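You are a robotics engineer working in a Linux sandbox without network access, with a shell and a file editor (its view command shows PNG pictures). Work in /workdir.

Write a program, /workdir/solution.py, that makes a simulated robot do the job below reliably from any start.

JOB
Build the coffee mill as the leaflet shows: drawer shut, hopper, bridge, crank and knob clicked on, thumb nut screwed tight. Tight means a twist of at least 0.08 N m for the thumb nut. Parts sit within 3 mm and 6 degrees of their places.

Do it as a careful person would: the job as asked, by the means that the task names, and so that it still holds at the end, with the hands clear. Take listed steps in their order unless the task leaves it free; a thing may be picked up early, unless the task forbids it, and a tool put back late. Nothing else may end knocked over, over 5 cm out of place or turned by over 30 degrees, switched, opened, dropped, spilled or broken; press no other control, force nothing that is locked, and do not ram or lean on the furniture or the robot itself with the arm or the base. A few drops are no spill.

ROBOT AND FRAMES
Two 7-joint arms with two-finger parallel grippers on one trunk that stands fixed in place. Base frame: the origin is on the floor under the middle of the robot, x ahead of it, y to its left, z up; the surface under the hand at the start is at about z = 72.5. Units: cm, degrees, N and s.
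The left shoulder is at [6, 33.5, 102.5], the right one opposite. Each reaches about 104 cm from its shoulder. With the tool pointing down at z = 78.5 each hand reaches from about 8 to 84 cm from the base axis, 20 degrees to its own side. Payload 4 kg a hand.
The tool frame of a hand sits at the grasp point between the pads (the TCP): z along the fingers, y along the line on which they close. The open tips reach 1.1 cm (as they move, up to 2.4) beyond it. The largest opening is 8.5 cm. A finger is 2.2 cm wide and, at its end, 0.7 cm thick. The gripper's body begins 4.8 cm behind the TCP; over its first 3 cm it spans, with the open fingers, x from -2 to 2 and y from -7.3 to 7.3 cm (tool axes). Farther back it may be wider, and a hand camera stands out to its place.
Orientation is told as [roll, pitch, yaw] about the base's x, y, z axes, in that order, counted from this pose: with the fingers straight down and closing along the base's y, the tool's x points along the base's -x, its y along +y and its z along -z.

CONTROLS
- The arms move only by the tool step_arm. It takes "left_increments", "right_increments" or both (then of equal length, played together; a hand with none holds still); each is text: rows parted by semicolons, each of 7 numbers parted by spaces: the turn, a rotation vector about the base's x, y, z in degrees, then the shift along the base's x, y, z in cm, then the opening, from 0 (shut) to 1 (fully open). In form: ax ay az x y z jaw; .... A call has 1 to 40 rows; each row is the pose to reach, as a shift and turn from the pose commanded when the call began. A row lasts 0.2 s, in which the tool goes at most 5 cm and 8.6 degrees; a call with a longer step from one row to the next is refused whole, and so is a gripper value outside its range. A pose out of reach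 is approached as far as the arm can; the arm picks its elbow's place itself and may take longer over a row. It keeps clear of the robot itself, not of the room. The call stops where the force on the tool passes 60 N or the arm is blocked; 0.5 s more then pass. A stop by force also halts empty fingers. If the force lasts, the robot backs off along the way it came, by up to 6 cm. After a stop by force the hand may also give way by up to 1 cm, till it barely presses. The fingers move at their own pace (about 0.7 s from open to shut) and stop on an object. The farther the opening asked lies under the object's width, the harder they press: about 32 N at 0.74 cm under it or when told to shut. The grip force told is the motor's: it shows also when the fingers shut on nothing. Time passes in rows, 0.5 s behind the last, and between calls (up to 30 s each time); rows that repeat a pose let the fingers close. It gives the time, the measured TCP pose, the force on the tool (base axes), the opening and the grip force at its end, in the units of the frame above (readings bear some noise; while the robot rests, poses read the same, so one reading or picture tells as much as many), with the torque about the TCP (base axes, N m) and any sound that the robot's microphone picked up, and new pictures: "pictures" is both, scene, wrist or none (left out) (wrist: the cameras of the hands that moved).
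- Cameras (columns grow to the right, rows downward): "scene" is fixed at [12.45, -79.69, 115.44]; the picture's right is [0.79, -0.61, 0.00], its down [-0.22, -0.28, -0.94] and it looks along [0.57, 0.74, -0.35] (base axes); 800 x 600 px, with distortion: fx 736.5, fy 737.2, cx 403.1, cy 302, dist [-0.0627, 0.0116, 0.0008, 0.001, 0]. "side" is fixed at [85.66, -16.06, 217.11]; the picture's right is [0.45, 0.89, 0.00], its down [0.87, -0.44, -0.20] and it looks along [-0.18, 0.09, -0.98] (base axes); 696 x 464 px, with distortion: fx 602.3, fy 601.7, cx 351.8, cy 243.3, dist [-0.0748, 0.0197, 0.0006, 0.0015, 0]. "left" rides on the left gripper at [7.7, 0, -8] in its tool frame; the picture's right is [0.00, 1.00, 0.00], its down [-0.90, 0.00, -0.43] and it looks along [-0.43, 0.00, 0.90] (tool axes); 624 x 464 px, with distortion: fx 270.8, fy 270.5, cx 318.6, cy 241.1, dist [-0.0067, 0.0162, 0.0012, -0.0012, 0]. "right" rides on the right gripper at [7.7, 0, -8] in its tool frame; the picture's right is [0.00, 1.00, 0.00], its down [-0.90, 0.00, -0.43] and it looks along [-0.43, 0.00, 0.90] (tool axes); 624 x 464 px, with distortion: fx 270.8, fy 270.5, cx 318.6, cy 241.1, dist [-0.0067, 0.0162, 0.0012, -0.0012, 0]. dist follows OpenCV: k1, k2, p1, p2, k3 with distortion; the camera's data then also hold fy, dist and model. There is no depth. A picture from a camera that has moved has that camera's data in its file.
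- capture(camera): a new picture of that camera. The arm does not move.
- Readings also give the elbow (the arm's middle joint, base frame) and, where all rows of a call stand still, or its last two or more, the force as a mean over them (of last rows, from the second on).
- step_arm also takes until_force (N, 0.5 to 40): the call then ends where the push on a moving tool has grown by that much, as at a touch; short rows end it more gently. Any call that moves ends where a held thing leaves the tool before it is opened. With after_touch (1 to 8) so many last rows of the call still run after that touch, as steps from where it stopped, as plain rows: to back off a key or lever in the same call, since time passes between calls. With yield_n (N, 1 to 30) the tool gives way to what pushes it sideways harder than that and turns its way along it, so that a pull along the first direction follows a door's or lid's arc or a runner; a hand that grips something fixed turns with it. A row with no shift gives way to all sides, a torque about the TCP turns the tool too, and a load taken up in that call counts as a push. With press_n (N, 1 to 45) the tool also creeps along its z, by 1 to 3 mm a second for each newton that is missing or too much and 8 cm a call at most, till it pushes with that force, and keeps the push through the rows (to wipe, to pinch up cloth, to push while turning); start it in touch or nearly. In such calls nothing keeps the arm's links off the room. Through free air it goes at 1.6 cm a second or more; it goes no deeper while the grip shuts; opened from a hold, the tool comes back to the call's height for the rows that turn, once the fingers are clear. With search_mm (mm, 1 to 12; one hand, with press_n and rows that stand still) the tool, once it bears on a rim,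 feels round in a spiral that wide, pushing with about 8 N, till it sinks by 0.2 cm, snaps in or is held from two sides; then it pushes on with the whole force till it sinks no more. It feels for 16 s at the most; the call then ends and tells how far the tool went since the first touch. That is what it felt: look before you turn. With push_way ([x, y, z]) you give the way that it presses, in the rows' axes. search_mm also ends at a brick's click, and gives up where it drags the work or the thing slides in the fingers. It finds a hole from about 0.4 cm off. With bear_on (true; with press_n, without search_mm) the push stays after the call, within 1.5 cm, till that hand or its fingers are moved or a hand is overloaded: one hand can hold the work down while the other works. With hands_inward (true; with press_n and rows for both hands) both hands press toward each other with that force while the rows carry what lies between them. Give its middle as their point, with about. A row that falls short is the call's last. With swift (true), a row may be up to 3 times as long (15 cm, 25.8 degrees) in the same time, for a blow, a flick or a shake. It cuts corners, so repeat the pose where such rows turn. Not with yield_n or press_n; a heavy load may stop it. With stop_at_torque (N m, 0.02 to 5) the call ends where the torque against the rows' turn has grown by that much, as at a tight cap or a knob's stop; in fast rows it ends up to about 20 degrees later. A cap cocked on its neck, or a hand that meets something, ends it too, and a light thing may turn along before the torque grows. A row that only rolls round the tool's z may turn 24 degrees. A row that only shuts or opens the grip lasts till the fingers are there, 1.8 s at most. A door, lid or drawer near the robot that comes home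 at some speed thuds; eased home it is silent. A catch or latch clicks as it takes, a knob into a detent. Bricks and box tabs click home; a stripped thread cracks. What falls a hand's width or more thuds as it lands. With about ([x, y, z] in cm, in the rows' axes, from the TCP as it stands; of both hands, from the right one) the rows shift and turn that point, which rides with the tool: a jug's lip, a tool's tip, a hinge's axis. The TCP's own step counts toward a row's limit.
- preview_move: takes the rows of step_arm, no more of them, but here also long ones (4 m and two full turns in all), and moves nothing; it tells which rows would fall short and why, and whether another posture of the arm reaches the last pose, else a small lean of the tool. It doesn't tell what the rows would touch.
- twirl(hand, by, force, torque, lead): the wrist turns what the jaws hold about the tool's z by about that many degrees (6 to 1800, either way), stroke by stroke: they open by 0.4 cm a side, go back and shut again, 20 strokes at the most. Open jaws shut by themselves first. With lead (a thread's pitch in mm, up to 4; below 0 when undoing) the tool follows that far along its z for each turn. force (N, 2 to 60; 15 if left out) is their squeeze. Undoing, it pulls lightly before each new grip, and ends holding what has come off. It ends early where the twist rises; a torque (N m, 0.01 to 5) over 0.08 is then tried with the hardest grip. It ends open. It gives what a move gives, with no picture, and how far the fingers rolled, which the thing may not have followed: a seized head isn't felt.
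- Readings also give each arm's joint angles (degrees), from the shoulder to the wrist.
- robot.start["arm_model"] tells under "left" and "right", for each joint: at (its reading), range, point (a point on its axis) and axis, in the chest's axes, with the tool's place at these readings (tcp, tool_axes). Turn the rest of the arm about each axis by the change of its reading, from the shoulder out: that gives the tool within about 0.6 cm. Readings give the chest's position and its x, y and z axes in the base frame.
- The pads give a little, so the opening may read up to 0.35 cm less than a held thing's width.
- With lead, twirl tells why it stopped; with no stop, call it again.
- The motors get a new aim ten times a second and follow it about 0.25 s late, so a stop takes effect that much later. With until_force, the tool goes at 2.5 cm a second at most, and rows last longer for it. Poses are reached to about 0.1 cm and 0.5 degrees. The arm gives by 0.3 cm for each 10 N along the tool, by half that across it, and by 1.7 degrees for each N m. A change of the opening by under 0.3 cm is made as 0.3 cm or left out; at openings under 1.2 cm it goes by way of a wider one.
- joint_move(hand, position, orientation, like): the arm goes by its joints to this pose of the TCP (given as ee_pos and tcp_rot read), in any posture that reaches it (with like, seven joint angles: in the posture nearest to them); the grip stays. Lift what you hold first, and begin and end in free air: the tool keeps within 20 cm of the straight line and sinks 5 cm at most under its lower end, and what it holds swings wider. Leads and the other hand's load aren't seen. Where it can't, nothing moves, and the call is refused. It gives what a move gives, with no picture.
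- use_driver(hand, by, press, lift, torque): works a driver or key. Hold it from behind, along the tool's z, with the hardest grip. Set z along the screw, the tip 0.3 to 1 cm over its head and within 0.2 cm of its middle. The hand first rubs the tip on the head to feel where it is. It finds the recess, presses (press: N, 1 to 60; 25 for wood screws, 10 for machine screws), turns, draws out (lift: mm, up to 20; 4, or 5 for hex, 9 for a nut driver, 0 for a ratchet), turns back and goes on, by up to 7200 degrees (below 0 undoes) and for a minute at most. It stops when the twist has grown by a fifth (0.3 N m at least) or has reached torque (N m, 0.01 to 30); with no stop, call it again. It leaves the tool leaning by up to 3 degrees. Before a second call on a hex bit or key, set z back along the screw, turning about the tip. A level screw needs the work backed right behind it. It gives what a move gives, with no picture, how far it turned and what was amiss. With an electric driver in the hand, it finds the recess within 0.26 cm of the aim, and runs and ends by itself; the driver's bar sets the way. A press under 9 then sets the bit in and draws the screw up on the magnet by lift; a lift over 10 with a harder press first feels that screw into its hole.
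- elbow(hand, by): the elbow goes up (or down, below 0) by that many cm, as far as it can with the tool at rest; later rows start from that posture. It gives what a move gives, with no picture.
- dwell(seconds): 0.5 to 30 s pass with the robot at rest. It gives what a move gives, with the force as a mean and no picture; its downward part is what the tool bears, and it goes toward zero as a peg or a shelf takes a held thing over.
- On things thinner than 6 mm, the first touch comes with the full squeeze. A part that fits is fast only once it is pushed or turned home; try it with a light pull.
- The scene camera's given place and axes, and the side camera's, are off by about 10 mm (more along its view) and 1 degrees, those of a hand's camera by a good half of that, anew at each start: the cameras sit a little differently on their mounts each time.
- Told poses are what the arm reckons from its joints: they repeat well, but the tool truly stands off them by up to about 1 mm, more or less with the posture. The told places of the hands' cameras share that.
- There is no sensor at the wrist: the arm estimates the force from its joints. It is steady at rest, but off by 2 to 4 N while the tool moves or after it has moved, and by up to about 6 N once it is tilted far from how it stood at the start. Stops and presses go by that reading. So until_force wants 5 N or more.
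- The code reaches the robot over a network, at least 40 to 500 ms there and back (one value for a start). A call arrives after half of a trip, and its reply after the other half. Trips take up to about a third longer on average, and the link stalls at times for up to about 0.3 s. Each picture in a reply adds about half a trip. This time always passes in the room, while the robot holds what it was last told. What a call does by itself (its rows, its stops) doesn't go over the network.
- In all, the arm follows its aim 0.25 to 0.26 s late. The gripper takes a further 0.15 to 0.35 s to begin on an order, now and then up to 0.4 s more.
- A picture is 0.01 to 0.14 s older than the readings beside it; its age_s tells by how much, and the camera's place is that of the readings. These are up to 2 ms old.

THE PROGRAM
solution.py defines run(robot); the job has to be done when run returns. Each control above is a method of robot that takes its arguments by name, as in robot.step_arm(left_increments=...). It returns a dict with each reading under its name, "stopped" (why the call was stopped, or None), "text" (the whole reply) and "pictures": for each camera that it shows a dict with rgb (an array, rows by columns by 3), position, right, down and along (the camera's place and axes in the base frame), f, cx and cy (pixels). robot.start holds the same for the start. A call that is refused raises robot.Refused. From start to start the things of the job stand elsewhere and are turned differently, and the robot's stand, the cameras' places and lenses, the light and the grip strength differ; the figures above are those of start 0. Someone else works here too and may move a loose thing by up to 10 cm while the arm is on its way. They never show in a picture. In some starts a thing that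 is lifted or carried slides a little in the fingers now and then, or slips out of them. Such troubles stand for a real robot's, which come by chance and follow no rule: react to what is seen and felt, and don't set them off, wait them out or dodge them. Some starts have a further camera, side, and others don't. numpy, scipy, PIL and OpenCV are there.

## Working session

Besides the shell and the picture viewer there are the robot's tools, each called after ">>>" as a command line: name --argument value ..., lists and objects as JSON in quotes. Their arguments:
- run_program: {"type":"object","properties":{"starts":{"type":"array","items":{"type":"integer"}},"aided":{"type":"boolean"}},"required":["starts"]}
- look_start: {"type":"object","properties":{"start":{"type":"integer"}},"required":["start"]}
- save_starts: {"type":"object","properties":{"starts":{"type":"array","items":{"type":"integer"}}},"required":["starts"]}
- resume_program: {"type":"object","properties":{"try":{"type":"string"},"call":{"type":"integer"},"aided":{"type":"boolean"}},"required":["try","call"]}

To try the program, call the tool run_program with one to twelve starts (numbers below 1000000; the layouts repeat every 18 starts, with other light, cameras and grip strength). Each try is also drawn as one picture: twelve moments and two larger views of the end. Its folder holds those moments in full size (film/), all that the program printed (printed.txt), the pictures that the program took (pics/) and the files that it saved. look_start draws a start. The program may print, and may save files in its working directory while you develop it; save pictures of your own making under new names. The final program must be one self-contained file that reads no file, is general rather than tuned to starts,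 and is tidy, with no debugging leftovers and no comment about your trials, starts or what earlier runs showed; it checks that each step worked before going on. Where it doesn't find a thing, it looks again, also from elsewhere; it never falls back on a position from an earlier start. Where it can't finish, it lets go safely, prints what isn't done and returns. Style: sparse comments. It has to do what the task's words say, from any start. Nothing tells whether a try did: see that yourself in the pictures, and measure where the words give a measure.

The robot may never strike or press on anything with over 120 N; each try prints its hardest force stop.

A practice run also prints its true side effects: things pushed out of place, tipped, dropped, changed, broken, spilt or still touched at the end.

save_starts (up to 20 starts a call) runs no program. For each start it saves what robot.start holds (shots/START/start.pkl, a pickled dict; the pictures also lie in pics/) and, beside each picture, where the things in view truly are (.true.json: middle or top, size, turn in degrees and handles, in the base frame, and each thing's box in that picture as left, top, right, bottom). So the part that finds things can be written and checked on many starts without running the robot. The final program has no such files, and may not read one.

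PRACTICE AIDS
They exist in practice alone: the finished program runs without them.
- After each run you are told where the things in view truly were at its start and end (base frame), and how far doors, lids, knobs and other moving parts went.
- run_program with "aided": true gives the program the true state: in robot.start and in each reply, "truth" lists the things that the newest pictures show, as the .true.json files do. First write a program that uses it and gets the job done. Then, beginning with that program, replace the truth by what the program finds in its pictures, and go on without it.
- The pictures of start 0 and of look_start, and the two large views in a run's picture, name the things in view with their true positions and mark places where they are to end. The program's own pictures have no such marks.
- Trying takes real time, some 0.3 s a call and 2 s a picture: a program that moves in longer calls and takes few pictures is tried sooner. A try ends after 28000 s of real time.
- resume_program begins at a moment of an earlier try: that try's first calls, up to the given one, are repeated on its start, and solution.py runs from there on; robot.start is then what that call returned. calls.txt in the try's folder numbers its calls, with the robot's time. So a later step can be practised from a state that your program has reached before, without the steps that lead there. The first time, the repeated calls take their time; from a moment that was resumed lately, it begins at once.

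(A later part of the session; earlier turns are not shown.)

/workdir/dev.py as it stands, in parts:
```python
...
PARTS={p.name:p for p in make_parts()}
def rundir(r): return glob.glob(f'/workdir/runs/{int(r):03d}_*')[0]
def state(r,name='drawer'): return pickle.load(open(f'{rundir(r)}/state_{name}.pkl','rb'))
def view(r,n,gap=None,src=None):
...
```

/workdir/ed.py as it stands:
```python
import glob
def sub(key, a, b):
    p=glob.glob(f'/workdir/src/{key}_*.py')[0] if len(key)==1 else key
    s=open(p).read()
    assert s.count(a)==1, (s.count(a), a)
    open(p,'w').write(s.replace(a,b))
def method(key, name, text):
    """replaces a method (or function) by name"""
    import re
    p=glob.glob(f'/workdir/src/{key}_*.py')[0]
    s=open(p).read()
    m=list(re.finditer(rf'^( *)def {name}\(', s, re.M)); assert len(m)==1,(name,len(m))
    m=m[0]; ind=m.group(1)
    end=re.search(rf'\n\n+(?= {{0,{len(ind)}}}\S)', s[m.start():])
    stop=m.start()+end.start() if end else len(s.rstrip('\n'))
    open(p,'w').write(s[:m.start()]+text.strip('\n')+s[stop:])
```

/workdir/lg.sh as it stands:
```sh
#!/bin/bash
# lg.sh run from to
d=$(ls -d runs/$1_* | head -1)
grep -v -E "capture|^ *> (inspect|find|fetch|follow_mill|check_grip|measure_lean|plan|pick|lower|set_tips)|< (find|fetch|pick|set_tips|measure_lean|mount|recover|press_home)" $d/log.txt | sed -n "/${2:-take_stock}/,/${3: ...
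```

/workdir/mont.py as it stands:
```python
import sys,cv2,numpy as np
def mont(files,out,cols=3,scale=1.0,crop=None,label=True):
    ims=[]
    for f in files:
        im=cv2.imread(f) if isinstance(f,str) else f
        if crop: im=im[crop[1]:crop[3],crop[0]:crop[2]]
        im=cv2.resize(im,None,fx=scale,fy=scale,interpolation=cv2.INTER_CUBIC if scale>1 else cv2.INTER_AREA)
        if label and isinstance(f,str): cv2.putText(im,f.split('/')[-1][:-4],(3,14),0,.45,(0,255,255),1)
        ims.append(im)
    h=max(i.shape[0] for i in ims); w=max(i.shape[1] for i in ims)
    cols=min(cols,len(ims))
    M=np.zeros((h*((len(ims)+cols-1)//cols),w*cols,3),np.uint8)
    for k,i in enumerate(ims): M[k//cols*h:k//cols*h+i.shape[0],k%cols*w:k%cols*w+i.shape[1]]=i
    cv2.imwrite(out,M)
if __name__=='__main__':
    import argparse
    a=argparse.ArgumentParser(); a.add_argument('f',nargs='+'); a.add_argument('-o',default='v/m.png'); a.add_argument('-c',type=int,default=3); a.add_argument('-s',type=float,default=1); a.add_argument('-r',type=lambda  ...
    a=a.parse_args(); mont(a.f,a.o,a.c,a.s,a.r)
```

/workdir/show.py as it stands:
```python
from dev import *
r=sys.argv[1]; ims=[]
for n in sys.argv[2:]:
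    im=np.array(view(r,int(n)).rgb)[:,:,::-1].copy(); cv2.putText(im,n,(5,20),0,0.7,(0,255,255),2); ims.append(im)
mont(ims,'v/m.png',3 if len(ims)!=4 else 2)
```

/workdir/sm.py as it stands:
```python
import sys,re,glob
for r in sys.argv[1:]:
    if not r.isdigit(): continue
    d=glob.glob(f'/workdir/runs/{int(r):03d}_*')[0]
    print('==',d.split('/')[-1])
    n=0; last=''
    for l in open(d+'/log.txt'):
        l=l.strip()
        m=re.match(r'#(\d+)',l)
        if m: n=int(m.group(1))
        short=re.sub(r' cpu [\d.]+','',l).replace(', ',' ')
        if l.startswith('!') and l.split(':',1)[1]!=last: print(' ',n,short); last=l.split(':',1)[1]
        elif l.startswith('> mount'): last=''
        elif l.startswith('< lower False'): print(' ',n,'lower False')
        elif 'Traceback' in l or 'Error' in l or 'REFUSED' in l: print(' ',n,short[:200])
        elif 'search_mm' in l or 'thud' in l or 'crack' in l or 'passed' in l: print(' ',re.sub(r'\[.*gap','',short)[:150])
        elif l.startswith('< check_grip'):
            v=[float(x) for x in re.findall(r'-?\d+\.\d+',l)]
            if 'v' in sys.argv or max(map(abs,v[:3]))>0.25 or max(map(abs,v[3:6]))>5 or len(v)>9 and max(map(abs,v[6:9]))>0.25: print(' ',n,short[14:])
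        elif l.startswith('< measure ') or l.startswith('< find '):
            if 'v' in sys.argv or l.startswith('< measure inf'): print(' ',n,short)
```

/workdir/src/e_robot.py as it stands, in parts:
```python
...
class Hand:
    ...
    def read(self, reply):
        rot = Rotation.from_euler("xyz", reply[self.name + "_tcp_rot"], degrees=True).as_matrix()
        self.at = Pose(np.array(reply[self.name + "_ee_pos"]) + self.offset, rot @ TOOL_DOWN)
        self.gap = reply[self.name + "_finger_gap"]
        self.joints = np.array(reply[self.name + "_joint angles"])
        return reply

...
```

```bash
cd /workdir && sed -i 's/d=$(ls -d runs\/$1_\* | head -1)/d=$(ls -d runs\/${1\/:\/_start}* | head -1)/' lg.sh && python - <<'E'
from ed import *
sub('dev.py',"def rundir(r): return glob.glob(f'/workdir/runs/{int(r):03d}_*')[0]","def rundir(r):\n    r=str(r).split(':'); return sorted(glob.glob(f'/workdir/runs/{int(r[0]):03d}_start'+(r[1] if len(r)>1 else '*')))[0]")
s=open('sm.py').read()
s=s.replace("""for r in sys.argv[1:]:
    if not r.isdigit(): continue
    d=glob.glob(f'/workdir/runs/{int(r):03d}_*')[0]
""","""for d in [d for r in sys.argv[1:] if r[0].isdigit() for d in sorted(glob.glob(f'/workdir/runs/{int(r.split(":")[0]):03d}_start'+(r.split(":")[1] if ":" in r else "*")))]:
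""")
open('sm.py','w').write(s)
E
python sm.py 35 | cut -c1-170; grep "< take_stock" runs/035_start54/log.txt; ./lg.sh 035:54 "STATE collar" | head -70
```

```text
== 035_start54
  298 CG collar moved [-0.0 -0.01 -0.1] turned [0.0 -0.36 0.0] ERR [-21.8 32.64 18.06] tilt 0/0 NOM [-21.8 32.64 17.96] tilt 0/0
  #301 step_arm right 3  2.32  the right tool went since the first touch: [-0.05 0.07 -0.12]
  #303 step_arm right 3  2.32  the right tool went since the first touch: [-0.04 -0.22 -0.03]
  303 lower False
  308 CG collar moved [0.08 0.01 0.03] turned [0.02 14.84 0.0] ERR [-22.05 32.58 17.91] tilt 14/0 NOM [-22.01 32.51 17.94] tilt 1/0
  #311 step_arm right 3  2.32  the right tool went since the first touch: [-0.64 -0.22 0.07]
  311 lower False
  316 CG collar moved [0.07 -0.0 0.15] turned [0.0 3.76 0.0] ERR [-21.83 31.97 17.69] tilt 4/0 NOM [-21.81 31.95 17.85] tilt 1/0
  317 ! insert: the collar slipped out of the fingers
  332 ! fetch: the collar cannot be taken as it lies
  340 ! fetch: the collar cannot be taken as it lies
  348 ! fetch: the collar cannot be taken as it lies
  356 ! fetch: the collar cannot be taken as it lies
  364 ! fetch: the collar cannot be taken as it lies
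  372 ! fetch: the collar cannot be taken as it lies
== 035_start55
  77 ! pick: the drawer has moved
  106 lower False
  119 ! mount: the drawer is not in its place
  185 ! pick: the drawer has moved
  245 ! pick: the drawer has moved
  305 ! pick: the drawer has moved
  365 ! pick: the drawer has moved
  393 ! pick: the drawer has moved
== 035_start56
  #115 step_arm left 3  4.11  the left tool went since the first touch: [-0.98 0.01 0.0]
  122 < measure inf pose <61.87 3.00 78.20 y-88.6 t0.0> seat <62.07 2.93 78.70 y-89.5 t0.0> ERR [0.77 0.2 -0.5] tilt 0/0
  122 ! mount: the ring is not in its place
  163 CG spindle moved [-0.43 0.03 1.63] turned [-0.12 -12.17 -0.0] ERR [-0.2 -0.37 0.31] tilt 13/16 NOM [-0.35 -0.78 1.93] tilt 0/16
  #166 step_arm left 3  0.75  the left tool went since the first touch: [-0.13 -0.18 -0.05]
  166 lower False
  171 CG spindle moved [-0.43 -0.04 -0.05] turned [0.21 -6.84 0.06] ERR [-0.04 -0.07 0.38] tilt 7/6 NOM [-0.25 -0.45 0.42] tilt 0/6
  #174 step_arm left 3  0.75  the left tool went since the first touch: [0.01 0.1 -0.02]
  174 lower False
  204 CG hopper moved [-0.01 -0.06 0.27] turned [0.16 -0.01 -0.0] ERR [0.32 0.01 -0.19] tilt 0/3 NOM [0.33 0.04 0.08] tilt 0/3
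  277 ! insert: the collar slipped out of the fingers
  321 ! pick: the crank slipped out of the fingers
  337 ! fetch: the crank cannot be taken as it lies
  #497 step_arm right 8  t=1368.4  0.0 STOP stopped in row 1 (right hand): the held thing left the tool; the commanded pose is now the measured one hear
  497 ! insert: the knob slipped out of the fingers
  #519 step_arm right 16  t=1418.9  0.0 STOP stopped in row 15 (right hand): the held thing left the tool; the commanded pose is now the measured one he
  519 ! insert: the knob slipped out of the fingers
== 035_start57
  #112 step_arm left 16  t=301.4  3.09 STOP stopped in row 11 (left hand): the held thing left the tool; the commanded pose is now the measured one hear
  112 ! insert: the ring slipped out of the fingers
  273 ! fetch: the crank cannot be taken as it lies
  281 ! fetch: the crank cannot be taken as it lies
  289 ! fetch: the crank cannot be taken as it lies
  297 ! fetch: the crank cannot be taken as it lies
  305 ! fetch: the crank cannot be taken as it lies
  313 ! fetch: the crank cannot be taken as it lies
  321 ! fetch: the crank cannot be taken as it lies
== 035_start58
  53 ! pick: the case has moved
  97 CG drawer moved [0.01 0.01 0.41] turned [0.21 -5.34 0.0] ERR [-0.12 0.02 -0.15] tilt 6/5 NOM [-0.12 0.04 0.26] tilt 0/5
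  99 lower False
  108 ! insert: the drawer does not go in
  308 ! insert: the crank slipped out of the fingers
  329 ! put_down: the right hand found no free way
  348 ! put_down: the right hand found no free way
  439 ! fetch: the crank cannot be taken as it lies
  463 ! insert: the left hand found no free way
  473 ! follow_mill: the mill is not where it was
  #495 step_arm right 3  0.47 STOP stopped in row 3 (right hand): the arm was blocked (upper arm on something outside); the commanded pose is now the me
  #497 step_arm right 3  0.47 STOP stopped in row 3 (right hand): the arm was blocked (upper arm on something outside); the commanded pose is now the me
  497 lower False
  569 ! screw_nut: the right hand found no free way
  591 ! screw_nut: the right hand found no free way
  613 ! screw_nut: the right hand found no free way
  635 ! screw_nut: the right hand found no free way
  653 ! screw_nut: the right hand found no free way
  675 ! screw_nut: the right hand found no free way
  697 ! screw_nut: the right hand found no free way
== 035_start59
  82 lower False
  95 ! mount: the drawer is not in its place
  112 ! check_grip: the drawer has shifted in the fingers
  113 ! put_down: the left hand found no free way
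  146 lower False
  153 lower False
  160 lower False
  173 < measure inf pose <42.71 5.34 73.70 y-87.0 t0.0> seat <47.67 5.50 73.70 y-87.0 t0.0> ERR [-0.15 -0.09 0.18] tilt 0/4
  173 ! mount: the drawer is not in its place
  202 lower False
  209 lower False
  216 lower False
  223 lower False
  224 ! insert: the drawer does not go in
  326 CG hopper moved [-0.03 -0.02 0.23] turned [-0.19 -1.74 -0.17] ERR [0.12 -0.2 -0.3] tilt 2/1 NOM [0.1 -0.19 -0.07] tilt 0/1
  461 CG nut moved [0.0 -0.04 0.15] turned [-0.0 -1.4 -0.0] ERR [0.08 -0.29 -0.17] tilt 1/3 NOM [0.11 -0.27 -0.02] tilt 0/3
< take_stock  case<58.50 -5.51 72.50 y170.5 t0.0> drawer<50.65 23.06 73.41 y-73.2 t0.6> ring<69.68 34.85 73.08 y-15.2 t2.1> spindle<72.35 16.92 73.86 y-1.4 t0.4> hopper<74.62 -22.21 73.41 y-1.5 t1.3> bridge<59.47 0.52 72.68 y171.3 t1.7> collar<52.74 -40.08 72.35 y-6.5 t0.4> crank<54.59 -32.23 73.15 y162.6 t0.7> nut<83.10 -57.04 72.38 y-15.3 t0.3> knob<77.97 -39.48 74.27 y-138.4 t78.2> cpu 61.0
STATE collar at call 232
> mount collar
 #233 left 2 [55.85 -9.0 101.46] [-0.2 -0.1 15.2] F [2.0 -0.5 0.2] gap 8.53 
 #234 joint_move left [35.97 42.03 105.52] [-0.2 -0.1 69.8] F [1.7 0.5 0.8] gap 8.53 
 #235 right 8 [53.47 -40.34 79.7] [-0.1 0.2 -15.3] F [0.1 -0.1 1.2] gap 8.53 
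 #237 right 16 [52.4 -40.6 79.61] [-0.2 -0.2 -134.9] F [0.3 0.1 0.0] gap 8.53 
 best_fit <52.73 -39.81 72.24 y6.2 t25.8> 0.28
 best_fit <52.38 -39.91 72.73 y-8.9 t32.0> 0.31
 best_fit <53.27 -39.26 74.58 y-98.1 t94.0> 0.30
 best_fit <53.27 -40.06 74.52 y66.3 t86.1> 0.31
 < inspect [<52.38 -39.91 72.73 y-8.9 t32.0> 0.31] pose <52.74 -40.08 72.35 y-6.5 t0.4>
 #239 right 9 [54.62 -40.62 95.24] [-0.2 12.1 164.9] F [1.0 0.3 -0.8] gap 8.53 
 #241 right 13 [54.55 -33.88 94.21] [0.3 -0.1 -104.9] F [0.2 -0.8 -0.1] gap 8.53 
 #243 right 13 [51.05 -39.7 95.19] [0.2 11.9 -15.2] F [1.4 0.6 -1.1] gap 8.53 
 #245 right 5 [53.44 -39.65 81.43] [-0.2 0.0 -15.0] F [-1.1 2.7 0.1] gap 8.53 
 #247 right 16 [52.53 -40.02 81.39] [-0.2 0.1 -134.8] F [0.0 -0.5 -1.4] gap 8.53 
 best_fit <53.33 -38.95 74.80 y-138.0 t93.1> 0.28
 best_fit <52.38 -39.71 72.82 y-6.0 t23.4> 0.29
 best_fit <53.31 -38.95 74.84 y-91.1 t93.1> 0.28
 best_fit <53.31 -40.02 74.64 y82.8 t87.2> 0.26
 < inspect [<52.38 -39.71 72.82 y-6.0 t23.4> 0.29] pose <52.74 -40.08 72.35 y-6.5 t0.4>
 #249 right 2 [52.42 -39.93 81.37] [0.2 -0.1 -135.2] F [0.5 0.2 -0.2] gap 8.53 
 #251 right 17 [53.45 -39.59 81.46] [-0.1 -0.3 -14.9] F [-0.6 0.4 0.2] gap 8.53 
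 best_fit <53.03 -39.70 74.73 y90.0 t86.9> 0.29
 best_fit <52.13 -39.71 73.11 y-2.2 t31.5> 0.32
 best_fit <53.29 -38.95 74.84 y-91.7 t93.2> 0.29
 best_fit <53.03 -39.71 74.73 y84.4 t86.7> 0.29
 < inspect [<52.13 -39.71 73.11 y-2.2 t31.5> 0.32] pose <52.74 -40.08 72.35 y-6.5 t0.4>
 > overview
 #253 right 6 [42.16 -36.09 97.98] [-0.3 0.1 0.2] F [-1.7 0.6 0.7] gap 8.53 
 #255 right 5 [58.13 -36.11 98.0] [-0.1 0.2 -0.2] F [-0.2 0.1 0.1] gap 8.53 
 #257 right 7 [60.11 -12.1 98.06] [-0.1 -0.2 -0.1] F [0.3 -1.0 -0.2] gap 8.53 
 #259 right 5 [42.11 -12.16 98.05] [-0.1 -0.3 -0.2] F [0.8 0.2 0.2] gap 8.53 
 #261 right 1 [42.06 -12.21 101.52] [-0.1 -0.2 -0.1] F [1.1 0.4 -0.3] gap 8.53 
 #262 joint_move right [35.97 -42.03 105.51] [0.2 0.2 -69.9] F [0.0 -1.1 0.6] gap 8.53 
 #263 left 10 [42.09 36.0 97.93] [0.2 0.1 0.1] F [0.3 0.1 -0.3] gap 8.53 
 #265 left 5 [58.03 36.04 97.97] [0.1 0.1 0.2] F [-1.0 -2.1 -0.2] gap 8.53 
 #267 left 7 [60.03 12.01 97.88] [0.2 0.0 -0.2] F [0.9 1.3 -0.6] gap 8.53 
 #269 left 6 [42.0 12.06 97.93] [-0.4 -0.2 -0.1] F [2.1 0.4 -0.8] gap 8.53 
 < overview [V254 V256 V258 V260 V264..]
 #271 left 1 [41.94 12.04 101.46] [-0.4 -0.2 -0.2] F [0.9 -0.6 -0.9] gap 8.53 
 #272 joint_move left [36.03 42.03 105.49] [0.0 0.0 69.9] F [1.4 -1.4 -0.4] gap 8.53 
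 #273 right 12 [71.61 -57.32 81.91] [-2.5 -30.7 -14.3] F [0.0 2.9 10.6] gap 8.6 
 #275 right 17 [73.91 -59.49 81.99] [0.6 0.9 -134.7] F [3.5 2.1 10.3] gap 8.6 
 best_fit <74.54 -58.45 74.20 y83.1 t89.3> 0.25
 best_fit <74.19 -56.93 72.23 y-6.2 t26.3> 0.15
 best_fit <74.73 -57.70 73.96 y-128.6 t90.0> 0.23
 best_fit <74.55 -58.46 74.21 y59.0 t89.2> 0.25
 < inspect [<74.54 -58.45 74.20 y83.1 t89.3> 0.25] pose <52.74 -40.08 72.35 y-6.5 t0.4>
 #277 right 2 [73.68 -59.44 81.98] [0.3 0.1 -135.1] F [4.3 1.1 14.4] gap 8.6 
 #279 right 17 [70.54 -57.38 79.7] [-5.1 -30.3 -14.2] F [1.1 0.2 0.0] gap 8.53 
 best_fit <75.06 -57.09 75.52 y-96.4 t93.5> 0.17
 best_fit <76.65 -58.77 72.31 y3.4 t7.5> 0.17
 best_fit <75.37 -57.97 74.47 y65.6 t92.6> 0.16
 best_fit <75.79 -57.20 74.71 y-99.8 t91.1> 0.16
 < inspect [<76.65 -58.77 72.31 y3.4 t7.5> 0.17] pose <52.74 -40.08 72.35 y-6.5 t0.4>
 #281 right 2 [70.93 -57.32 81.08] [-3.2 -30.0 -14.2] F [0.6 1.9 -0.2] gap 8.53 
 #283 right 17 [73.37 -58.73 81.77] [0.1 0.0 -134.8] F [0.7 0.3 1.1] gap 8.53 
 best_fit <74.74 -57.80 74.99 y62.2 t90.7> 0.30
 best_fit <73.00 -58.26 72.14 y1.9 t26.4> 0.20
 best_fit <76.87 -59.32 73.16 y-4.6 t29.3> 0.18
 best_fit <75.11 -57.04 75.02 y-114.5 t91.0> 0.28
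 best_fit <74.77 -57.79 75.01 y70.0 t90.0> 0.30
 < inspect [<74.77 -57.79 75.01 y70.0 t90.0> 0.30] pose <52.74 -40.08 72.35 y-6.5 t0.4>
 #285 right 8 [51.87 -39.62 80.97] [0.0 0.0 -134.8] F [0.3 0.0 0.5] gap 8.53 
 #287 right 16 [53.01 -39.4 80.95] [0.1 -0.1 -15.1] F [1.7 0.4 0.0] gap 8.53 
 best_fit <52.29 -39.61 74.35 y76.7 t92.0> 0.27
 best_fit <52.44 -39.65 73.05 y3.5 t24.5> 0.30
 best_fit <52.44 -39.53 75.24 y75.5 t86.9> 0.28
 best_fit <53.28 -38.95 74.85 y-129.2 t93.3> 0.28
```

```bash
cd /workdir && sed -i 's/view(r,int(n))/view(r,int(n))/' show.py && python show.py 35:54 4 6 8 10 14 16 18 20 236; for s in 54 55 56 57 58 59; do grep -h "< take_stock" runs/035_start$s/log.txt | sed 's/ t[0-9.]*>/>/g; s/ y[-0-9.]*>/>/g' | cut -c14-; done
```

```text
 case<58.50 -5.51 72.50> drawer<50.65 23.06 73.41> ring<69.68 34.85 73.08> spindle<72.35 16.92 73.86> hopper<74.62 -22.21 73.41> bridge<59.47 0.52 72.68> collar<52.74 -40.08 72.35> crank<54.59 -32.23 73.15> nut<83.10 -57.04 72.38> knob<77.97 -39.48 74.27> cpu 61.0
 case<58.77 -4.98 72.50> drawer<61.82 14.59 73.14> ring<52.20 31.38 72.97> spindle<74.41 18.86 73.41> hopper<76.93 -20.43 72.82> bridge<74.02 27.88 73.25> collar<71.55 -34.36 73.36> crank<59.65 -27.22 73.23> nut<65.49 -37.99 73.11> knob<73.13 -45.54 73.14> cpu 62.1
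 case<66.18 9.38 72.50> drawer<51.24 27.85 73.15> ring<56.88 41.64 72.98> spindle<72.61 26.50 73.36> hopper<74.84 -12.34 73.19> bridge<65.89 38.93 72.69> collar<55.55 -19.20 73.27> crank<47.90 -6.86 72.60> nut<59.23 -30.82 73.19> knob<71.90 -25.16 74.10> cpu 61.1
 case<53.49 -10.87 72.50> drawer<54.49 9.93 73.14> ring<67.90 13.30 73.11> spindle<64.33 5.03 73.39> hopper<50.53 -45.41 73.00> bridge<71.91 26.36 72.41> collar<67.70 -37.66 73.08> crank<71.19 -25.45 72.43> nut<44.33 -36.54 73.02> knob<62.00 -25.15 73.20> cpu 62.6
 case<55.43 -8.54 72.50> drawer<41.31 6.65 73.45> ring<42.86 22.63 73.10> spindle<63.44 9.54 73.40> hopper<43.42 -46.14 72.41> bridge<60.20 24.11 72.77> collar<54.37 -26.89 73.14> crank<58.91 -40.00 73.07> nut<40.04 -24.84 73.04> knob<34.97 -20.66 73.29> cpu 61.1
 case<57.16 5.34 72.50> drawer<37.19 28.53 73.17> ring<55.99 32.03 73.02> spindle<63.84 27.66 73.37> hopper<60.35 -10.58 72.47> bridge<63.24 20.15 72.54> collar<54.63 -28.74 73.15> crank<46.09 -12.01 73.33> nut<63.68 -32.42 73.31> knob<40.00 -28.63 73.97> cpu 65.5
```

View /workdir/v/m.png

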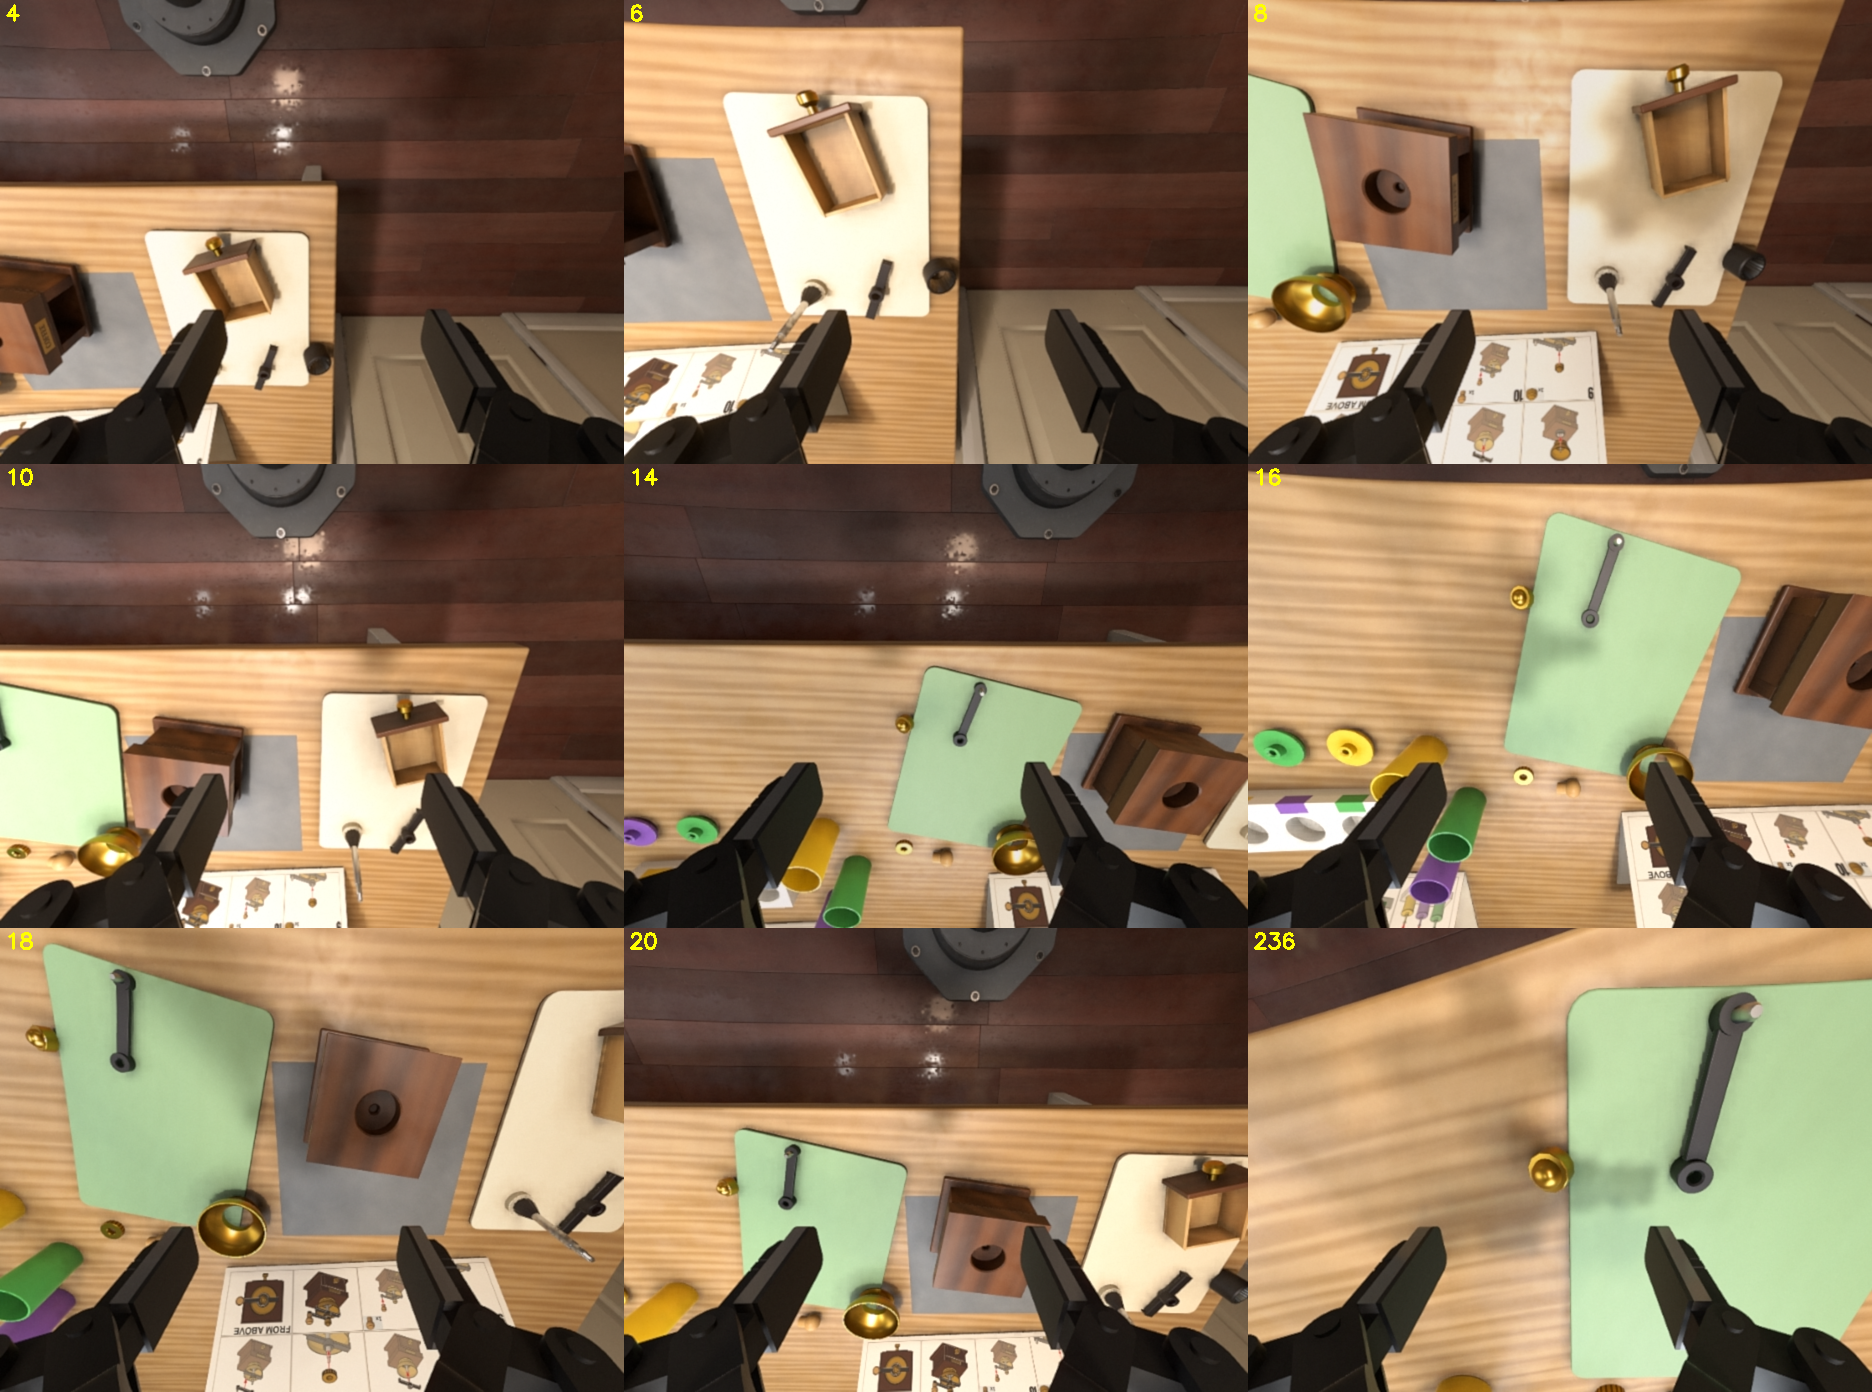

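```bash
cd /workdir && ./lg.sh 035:55 "STATE drawer" | head -62 | cut -c1-175; ./lg.sh 035:59 "STATE drawer" | head -42 | cut -c1-175
```

```text
STATE drawer at call 69
> mount drawer
 #70 right 3 [58.67 -0.87 101.58] [0.0 -22.1 -0.1] F [1.8 -0.4 -0.6] gap 8.51 
 #71 joint_move right [36.01 -41.96 105.47] [-0.1 -0.1 -70.1] F [1.5 -0.4 -0.8] gap 8.51 
 #72 left 10 [59.05 17.1 88.27] [0.2 -0.3 14.7] F [-2.6 -1.8 0.0] gap 8.51 
 #74 left 17 [63.01 16.01 88.32] [0.2 0.2 135.2] F [-1.5 -1.3 -0.2] gap 8.51 
 best_fit <61.75 14.67 73.28 y7.7 t0.5> 0.67
 < inspect [<61.74 14.67 73.30 y7.9 t0.0> 0.67] pose <61.82 14.59 73.14 y7.8 t0.4>
 < plan [left drawer H7.4 <0.00 1.60 2.70 y0.0 t180.0> <53.02 -1.24 73.70 y-89.6 t0.0>] pose <61.74 14.67 73.30 y7.9 t0.0>
 #76 left 6 [61.44 16.3 80.93] [-0.2 0.1 97.7] F [-1.5 -0.2 0.7] gap 8.51 
 ! pick: the drawer has moved
 ! fetch: the drawer has moved
! mount: the drawer has moved
> recover
> mount drawer
 #78 left 7 [63.0 -2.57 98.31] [-3.5 14.5 134.6] F [-0.7 -1.0 0.3] gap 8.51 
 #80 left 17 [57.54 -2.72 97.42] [-0.1 -0.1 14.8] F [-0.8 -1.6 0.6] gap 8.51 
 < follow_mill 0.17 case <63.39 -1.07 72.50 y-89.8 t0.0>
 #82 left 6 [59.0 17.22 88.35] [-0.2 -0.1 14.9] F [-0.6 -0.9 -0.4] gap 8.51 
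 #84 left 17 [62.86 16.12 88.48] [0.3 0.0 135.3] F [-1.3 -0.7 1.1] gap 8.51 
 best_fit <61.94 13.93 71.89 y1.7 t6.0> 0.21
 best_fit <59.90 17.44 74.12 y-92.1 t1.6> 0.20
 best_fit <64.13 13.95 71.79 y0.4 t5.7> 0.21
 < inspect [<64.13 13.95 71.79 y0.4 t5.7> 0.21] pose <61.74 14.67 73.30 y7.9 t0.0>
 #86 left 9 [62.96 18.24 95.1] [0.0 12.0 -165.2] F [-0.8 -0.9 -0.4] gap 8.51 
 #88 left 13 [62.95 11.53 94.22] [-0.1 0.3 104.8] F [-1.3 -1.0 -1.1] gap 8.51 
 #90 left 13 [59.41 17.38 95.08] [0.2 11.8 15.0] F [-0.2 -1.8 0.8] gap 8.51 
 #92 left 4 [61.45 24.46 88.39] [-0.2 0.1 14.8] F [-1.4 -1.4 -0.1] gap 8.51 
 #94 left 17 [65.47 23.4 88.34] [0.1 -0.2 135.1] F [-0.5 -0.6 0.6] gap 8.51 
 best_fit <63.80 21.95 73.28 y-1.3 t0.4> 0.65
 best_fit <63.80 21.95 73.28 y-1.3 t0.4> 0.65
 best_fit <63.99 30.67 73.33 y178.9 t0.6> 0.44
 < inspect [<63.78 21.95 73.30 y-1.3 t0.0> 0.65] pose <61.74 14.67 73.30 y7.9 t0.0>
 < plan [left drawer H7.4 <0.00 1.60 2.70 y0.0 t180.0> <53.13 -1.10 73.70 y-89.8 t0.0>] pose <63.78 21.95 73.30 y-1.3 t0.0>
 #96 left 7 [63.71 23.61 80.91] [0.1 0.0 88.7] F [-1.0 -1.4 1.0] gap 8.51 
 #98 left 7 [('uf' 8)] [63.75 23.52 75.98] [0.1 0.0 88.8] F [-0.9 -1.2 1.5] gap 8.51 
 #99 left 1 [63.73 23.52 76.01] [0.1 0.0 88.8] F [-1.6 -0.6 1.8] gap 7.39 
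 #100 left 3 [63.75 23.47 77.52] [0.1 0.0 88.8] F [-1.0 -0.6 -2.0] gap 7.39 
 > insert left drawer 0.00
 #101 left 14 [48.64 7.89 76.32] [-0.2 0.3 0.2] F [-2.1 -2.4 0.8] gap 7.39 
 #103 left 5 [48.69 -1.18 76.44] [0.0 -0.1 -0.2] F [-0.4 -0.6 -0.1] gap 7.39 
 best_fit <-1.58 0.04 -2.81 y-90.2 t0.6> 0.32
 < check_grip CG drawer moved [0.0 0.03 0.09] turned [0.28 -0.13 0.0] ERR [0.11 0.02 -0.02] tilt 0/0 NOM [0.11 -0.0 0.06] tilt 0/0
 < follow_mill 0.00 case <63.39 -1.07 72.50 y-89.8 t0.0>
 #105 left 2 [49.69 -1.04 76.35] [0.3 0.3 0.3] F [-2.2 -0.7 -0.5] gap 7.39 
 #106 left 15 [('uf' 7)] [50.5 -1.08 76.49] [0.3 0.2 0.3] F [-0.9 -1.3 -1.7] gap 7.39 STOP stopped in row 6 (left hand): the force on the tool changed by as much as was asked;
 < lower False pose <63.78 21.95 73.30 y-1.3 t0.0>
 #107 left 4 [48.59 -1.16 76.39] [0.3 0.2 0.7] F [-0.4 -0.1 0.1] gap 7.39 
 #108 left 5 [48.61 7.84 76.36] [0.3 0.2 0.7] F [-1.8 -0.6 -0.7] gap 7.39 
 #110 left 5 [48.6 -1.18 76.4] [0.2 0.0 0.3] F [-1.7 -0.7 -1.0] gap 7.39 
 best_fit <-1.62 0.05 -2.84 y-90.2 t0.8> 0.31
 < check_grip CG drawer moved [-0.0 0.01 -0.0] turned [0.16 0.02 0.0] ERR [0.03 0.0 -0.04] tilt 0/0 NOM [0.03 -0.01 -0.04] tilt 0/0
 < follow_mill 0.00 case <63.39 -1.07 72.50 y-89.8 t0.0>
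 #112 left 2 [49.72 -0.96 76.38] [0.5 0.5 0.3] F [-2.4 -0.6 -0.9] gap 7.39 
 #113 left 15 [('uf' 7)] [55.08 -1.0 76.45] [0.4 0.3 0.2] F [-2.0 -1.4 0.0] gap 7.39 
 < lower True pose <63.78 21.95 73.30 y-1.3 t0.0>
 #114 left 1 [55.09 -1.0 76.46] [0.4 0.3 0.2] F [-1.6 -1.1 -0.2] gap 8.48 
 #115 left 3 [55.1 -1.03 80.47] [0.4 0.3 0.2] F [-0.5 -1.3 -0.5] gap 8.48 
 < insert pose <53.56 -0.95 73.72 y-90.1 t0.2>
 > measure left drawer
 #116 left 4 [54.38 -1.09 86.51] [0.1 -19.7 -0.1] F [-0.9 -0.9 -0.7] gap 8.48 
 #118 left 7 [56.32 -2.42 86.77] [-0.1 -10.0 39.9] F [-0.8 -0.6 -0.5] gap 8.48 
STATE drawer at call 67
> mount drawer
 #68 left 7 [41.71 28.01 88.26] [0.1 0.0 134.9] F [-1.3 -0.6 -0.5] gap 8.53 
 #70 left 16 [37.81 29.08 88.26] [-0.1 -0.1 15.1] F [0.8 -0.1 -0.5] gap 8.53 
 best_fit <37.11 28.61 73.35 y-69.1 t1.1> 0.56
 < inspect [<37.11 28.61 73.35 y-69.1 t1.1> 0.56] pose <37.19 28.53 73.17 y-68.8 t0.3>
 < plan [left drawer H7.4 <0.00 1.60 2.70 y0.0 t180.0> <42.30 5.71 73.70 y-89.7 t0.0>] pose <37.11 28.61 73.35 y-69.1 t1.1>
 #72 left 3 [38.5 29.26 80.99] [-0.9 0.7 20.6] F [-0.4 -0.2 0.5] gap 8.53 
 #74 left 7 [('uf' 8)] [38.57 29.21 75.98] [-1.1 0.3 21.1] F [-0.2 -1.7 -0.3] gap 8.53 
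 #75 left 1 [38.59 29.21 76.03] [-1.1 0.2 21.1] F [-0.6 -1.3 -0.1] gap 7.41 
 #76 left 3 [38.61 29.2 77.52] [-1.1 0.3 21.1] F [-0.6 -1.0 -1.7] gap 7.41 
 > insert left drawer 0.00
 #77 left 8 [37.9 14.61 76.33] [-0.2 0.0 0.5] F [-0.3 0.6 -1.7] gap 7.41 
 #79 left 5 [37.81 5.78 76.34] [0.0 -0.4 0.0] F [-1.4 -1.1 -0.5] gap 7.41 
 best_fit <-1.56 0.02 -2.90 y-89.8 t1.1> 0.62
 < check_grip CG drawer moved [0.0 0.01 0.16] turned [-0.31 -0.4 -0.0] ERR [0.13 -0.0 -0.04] tilt 1/1 NOM [0.13 -0.02 0.12] tilt 0/1
 < follow_mill 0.00 case <52.56 5.76 72.50 y-89.7 t0.0>
 #81 left 2 [38.94 5.66 76.47] [0.0 0.7 0.1] F [-0.9 -0.9 -1.2] gap 7.41 
 #82 left 15 [('uf' 7)] [39.46 5.64 76.45] [0.0 0.6 0.1] F [0.6 -1.4 -1.2] gap 7.41 STOP stopped in row 5 (left hand): the force on the tool changed by as much as was asked; t
 < lower False pose <37.11 28.61 73.35 y-69.1 t1.1>
 #83 left 3 [37.87 5.66 76.56] [-0.5 0.6 0.6] F [-1.3 -0.4 -2.1] gap 7.41 
 #84 left 5 [37.83 14.67 76.53] [-0.5 0.6 0.6] F [0.0 -0.7 -2.7] gap 7.41 
 #86 left 5 [37.84 5.63 76.47] [-0.2 0.1 0.2] F [0.7 -0.3 -1.4] gap 7.41 
 best_fit <-1.58 0.01 -2.89 y-89.8 t0.7> 0.63
 < check_grip CG drawer moved [-0.0 -0.01 -0.0] turned [-0.28 -0.05 -0.0] ERR [0.15 -0.03 -0.07] tilt 0/1 NOM [0.15 -0.02 -0.07] tilt 0/1
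 < follow_mill 0.00 case <52.56 5.76 72.50 y-89.7 t0.0>
 #88 left 2 [38.93 5.93 76.56] [-0.7 0.7 0.1] F [-0.6 -0.9 -1.4] gap 7.41 
 #89 left 15 [('uf' 7)] [44.29 5.87 76.56] [-0.7 0.6 0.0] F [-1.0 -0.4 -0.6] gap 7.41 
 < lower True pose <37.11 28.61 73.35 y-69.1 t1.1>
 #90 left 1 [44.28 5.88 76.56] [-0.7 0.6 -0.1] F [-1.3 0.5 -0.1] gap 8.53 
 #91 left 3 [44.27 5.93 80.57] [-0.8 0.5 -0.1] F [-1.0 -0.4 -1.2] gap 8.53 
 < insert pose <42.74 5.87 73.76 y-89.9 t0.2>
 > measure left drawer
 #92 left 4 [43.65 5.72 86.52] [0.0 -19.7 0.0] F [-1.0 -0.5 -0.7] gap 8.53 
 #94 left 7 [45.45 4.46 86.8] [0.0 -10.1 39.6] F [-0.2 0.1 -0.9] gap 8.53 
 < follow_mill 0.67 case <53.15 5.78 72.50 y-90.4 t0.0>
 best_fit <42.47 5.91 73.70 y-90.3 t0.0> 0.37
 < measure 5.33 pose <42.47 5.91 73.70 y-90.3 t0.0> seat <47.80 5.81 73.70 y-90.4 t0.0> ERR [0.02 -0.01 0.08] tilt 0/3
! mount: the drawer is not in its place
> recover
> mount drawer
 #96 left 13 [57.61 1.43 97.34] [0.2 -0.4 135.2] F [-0.9 -0.3 -1.7] gap 8.53 
```

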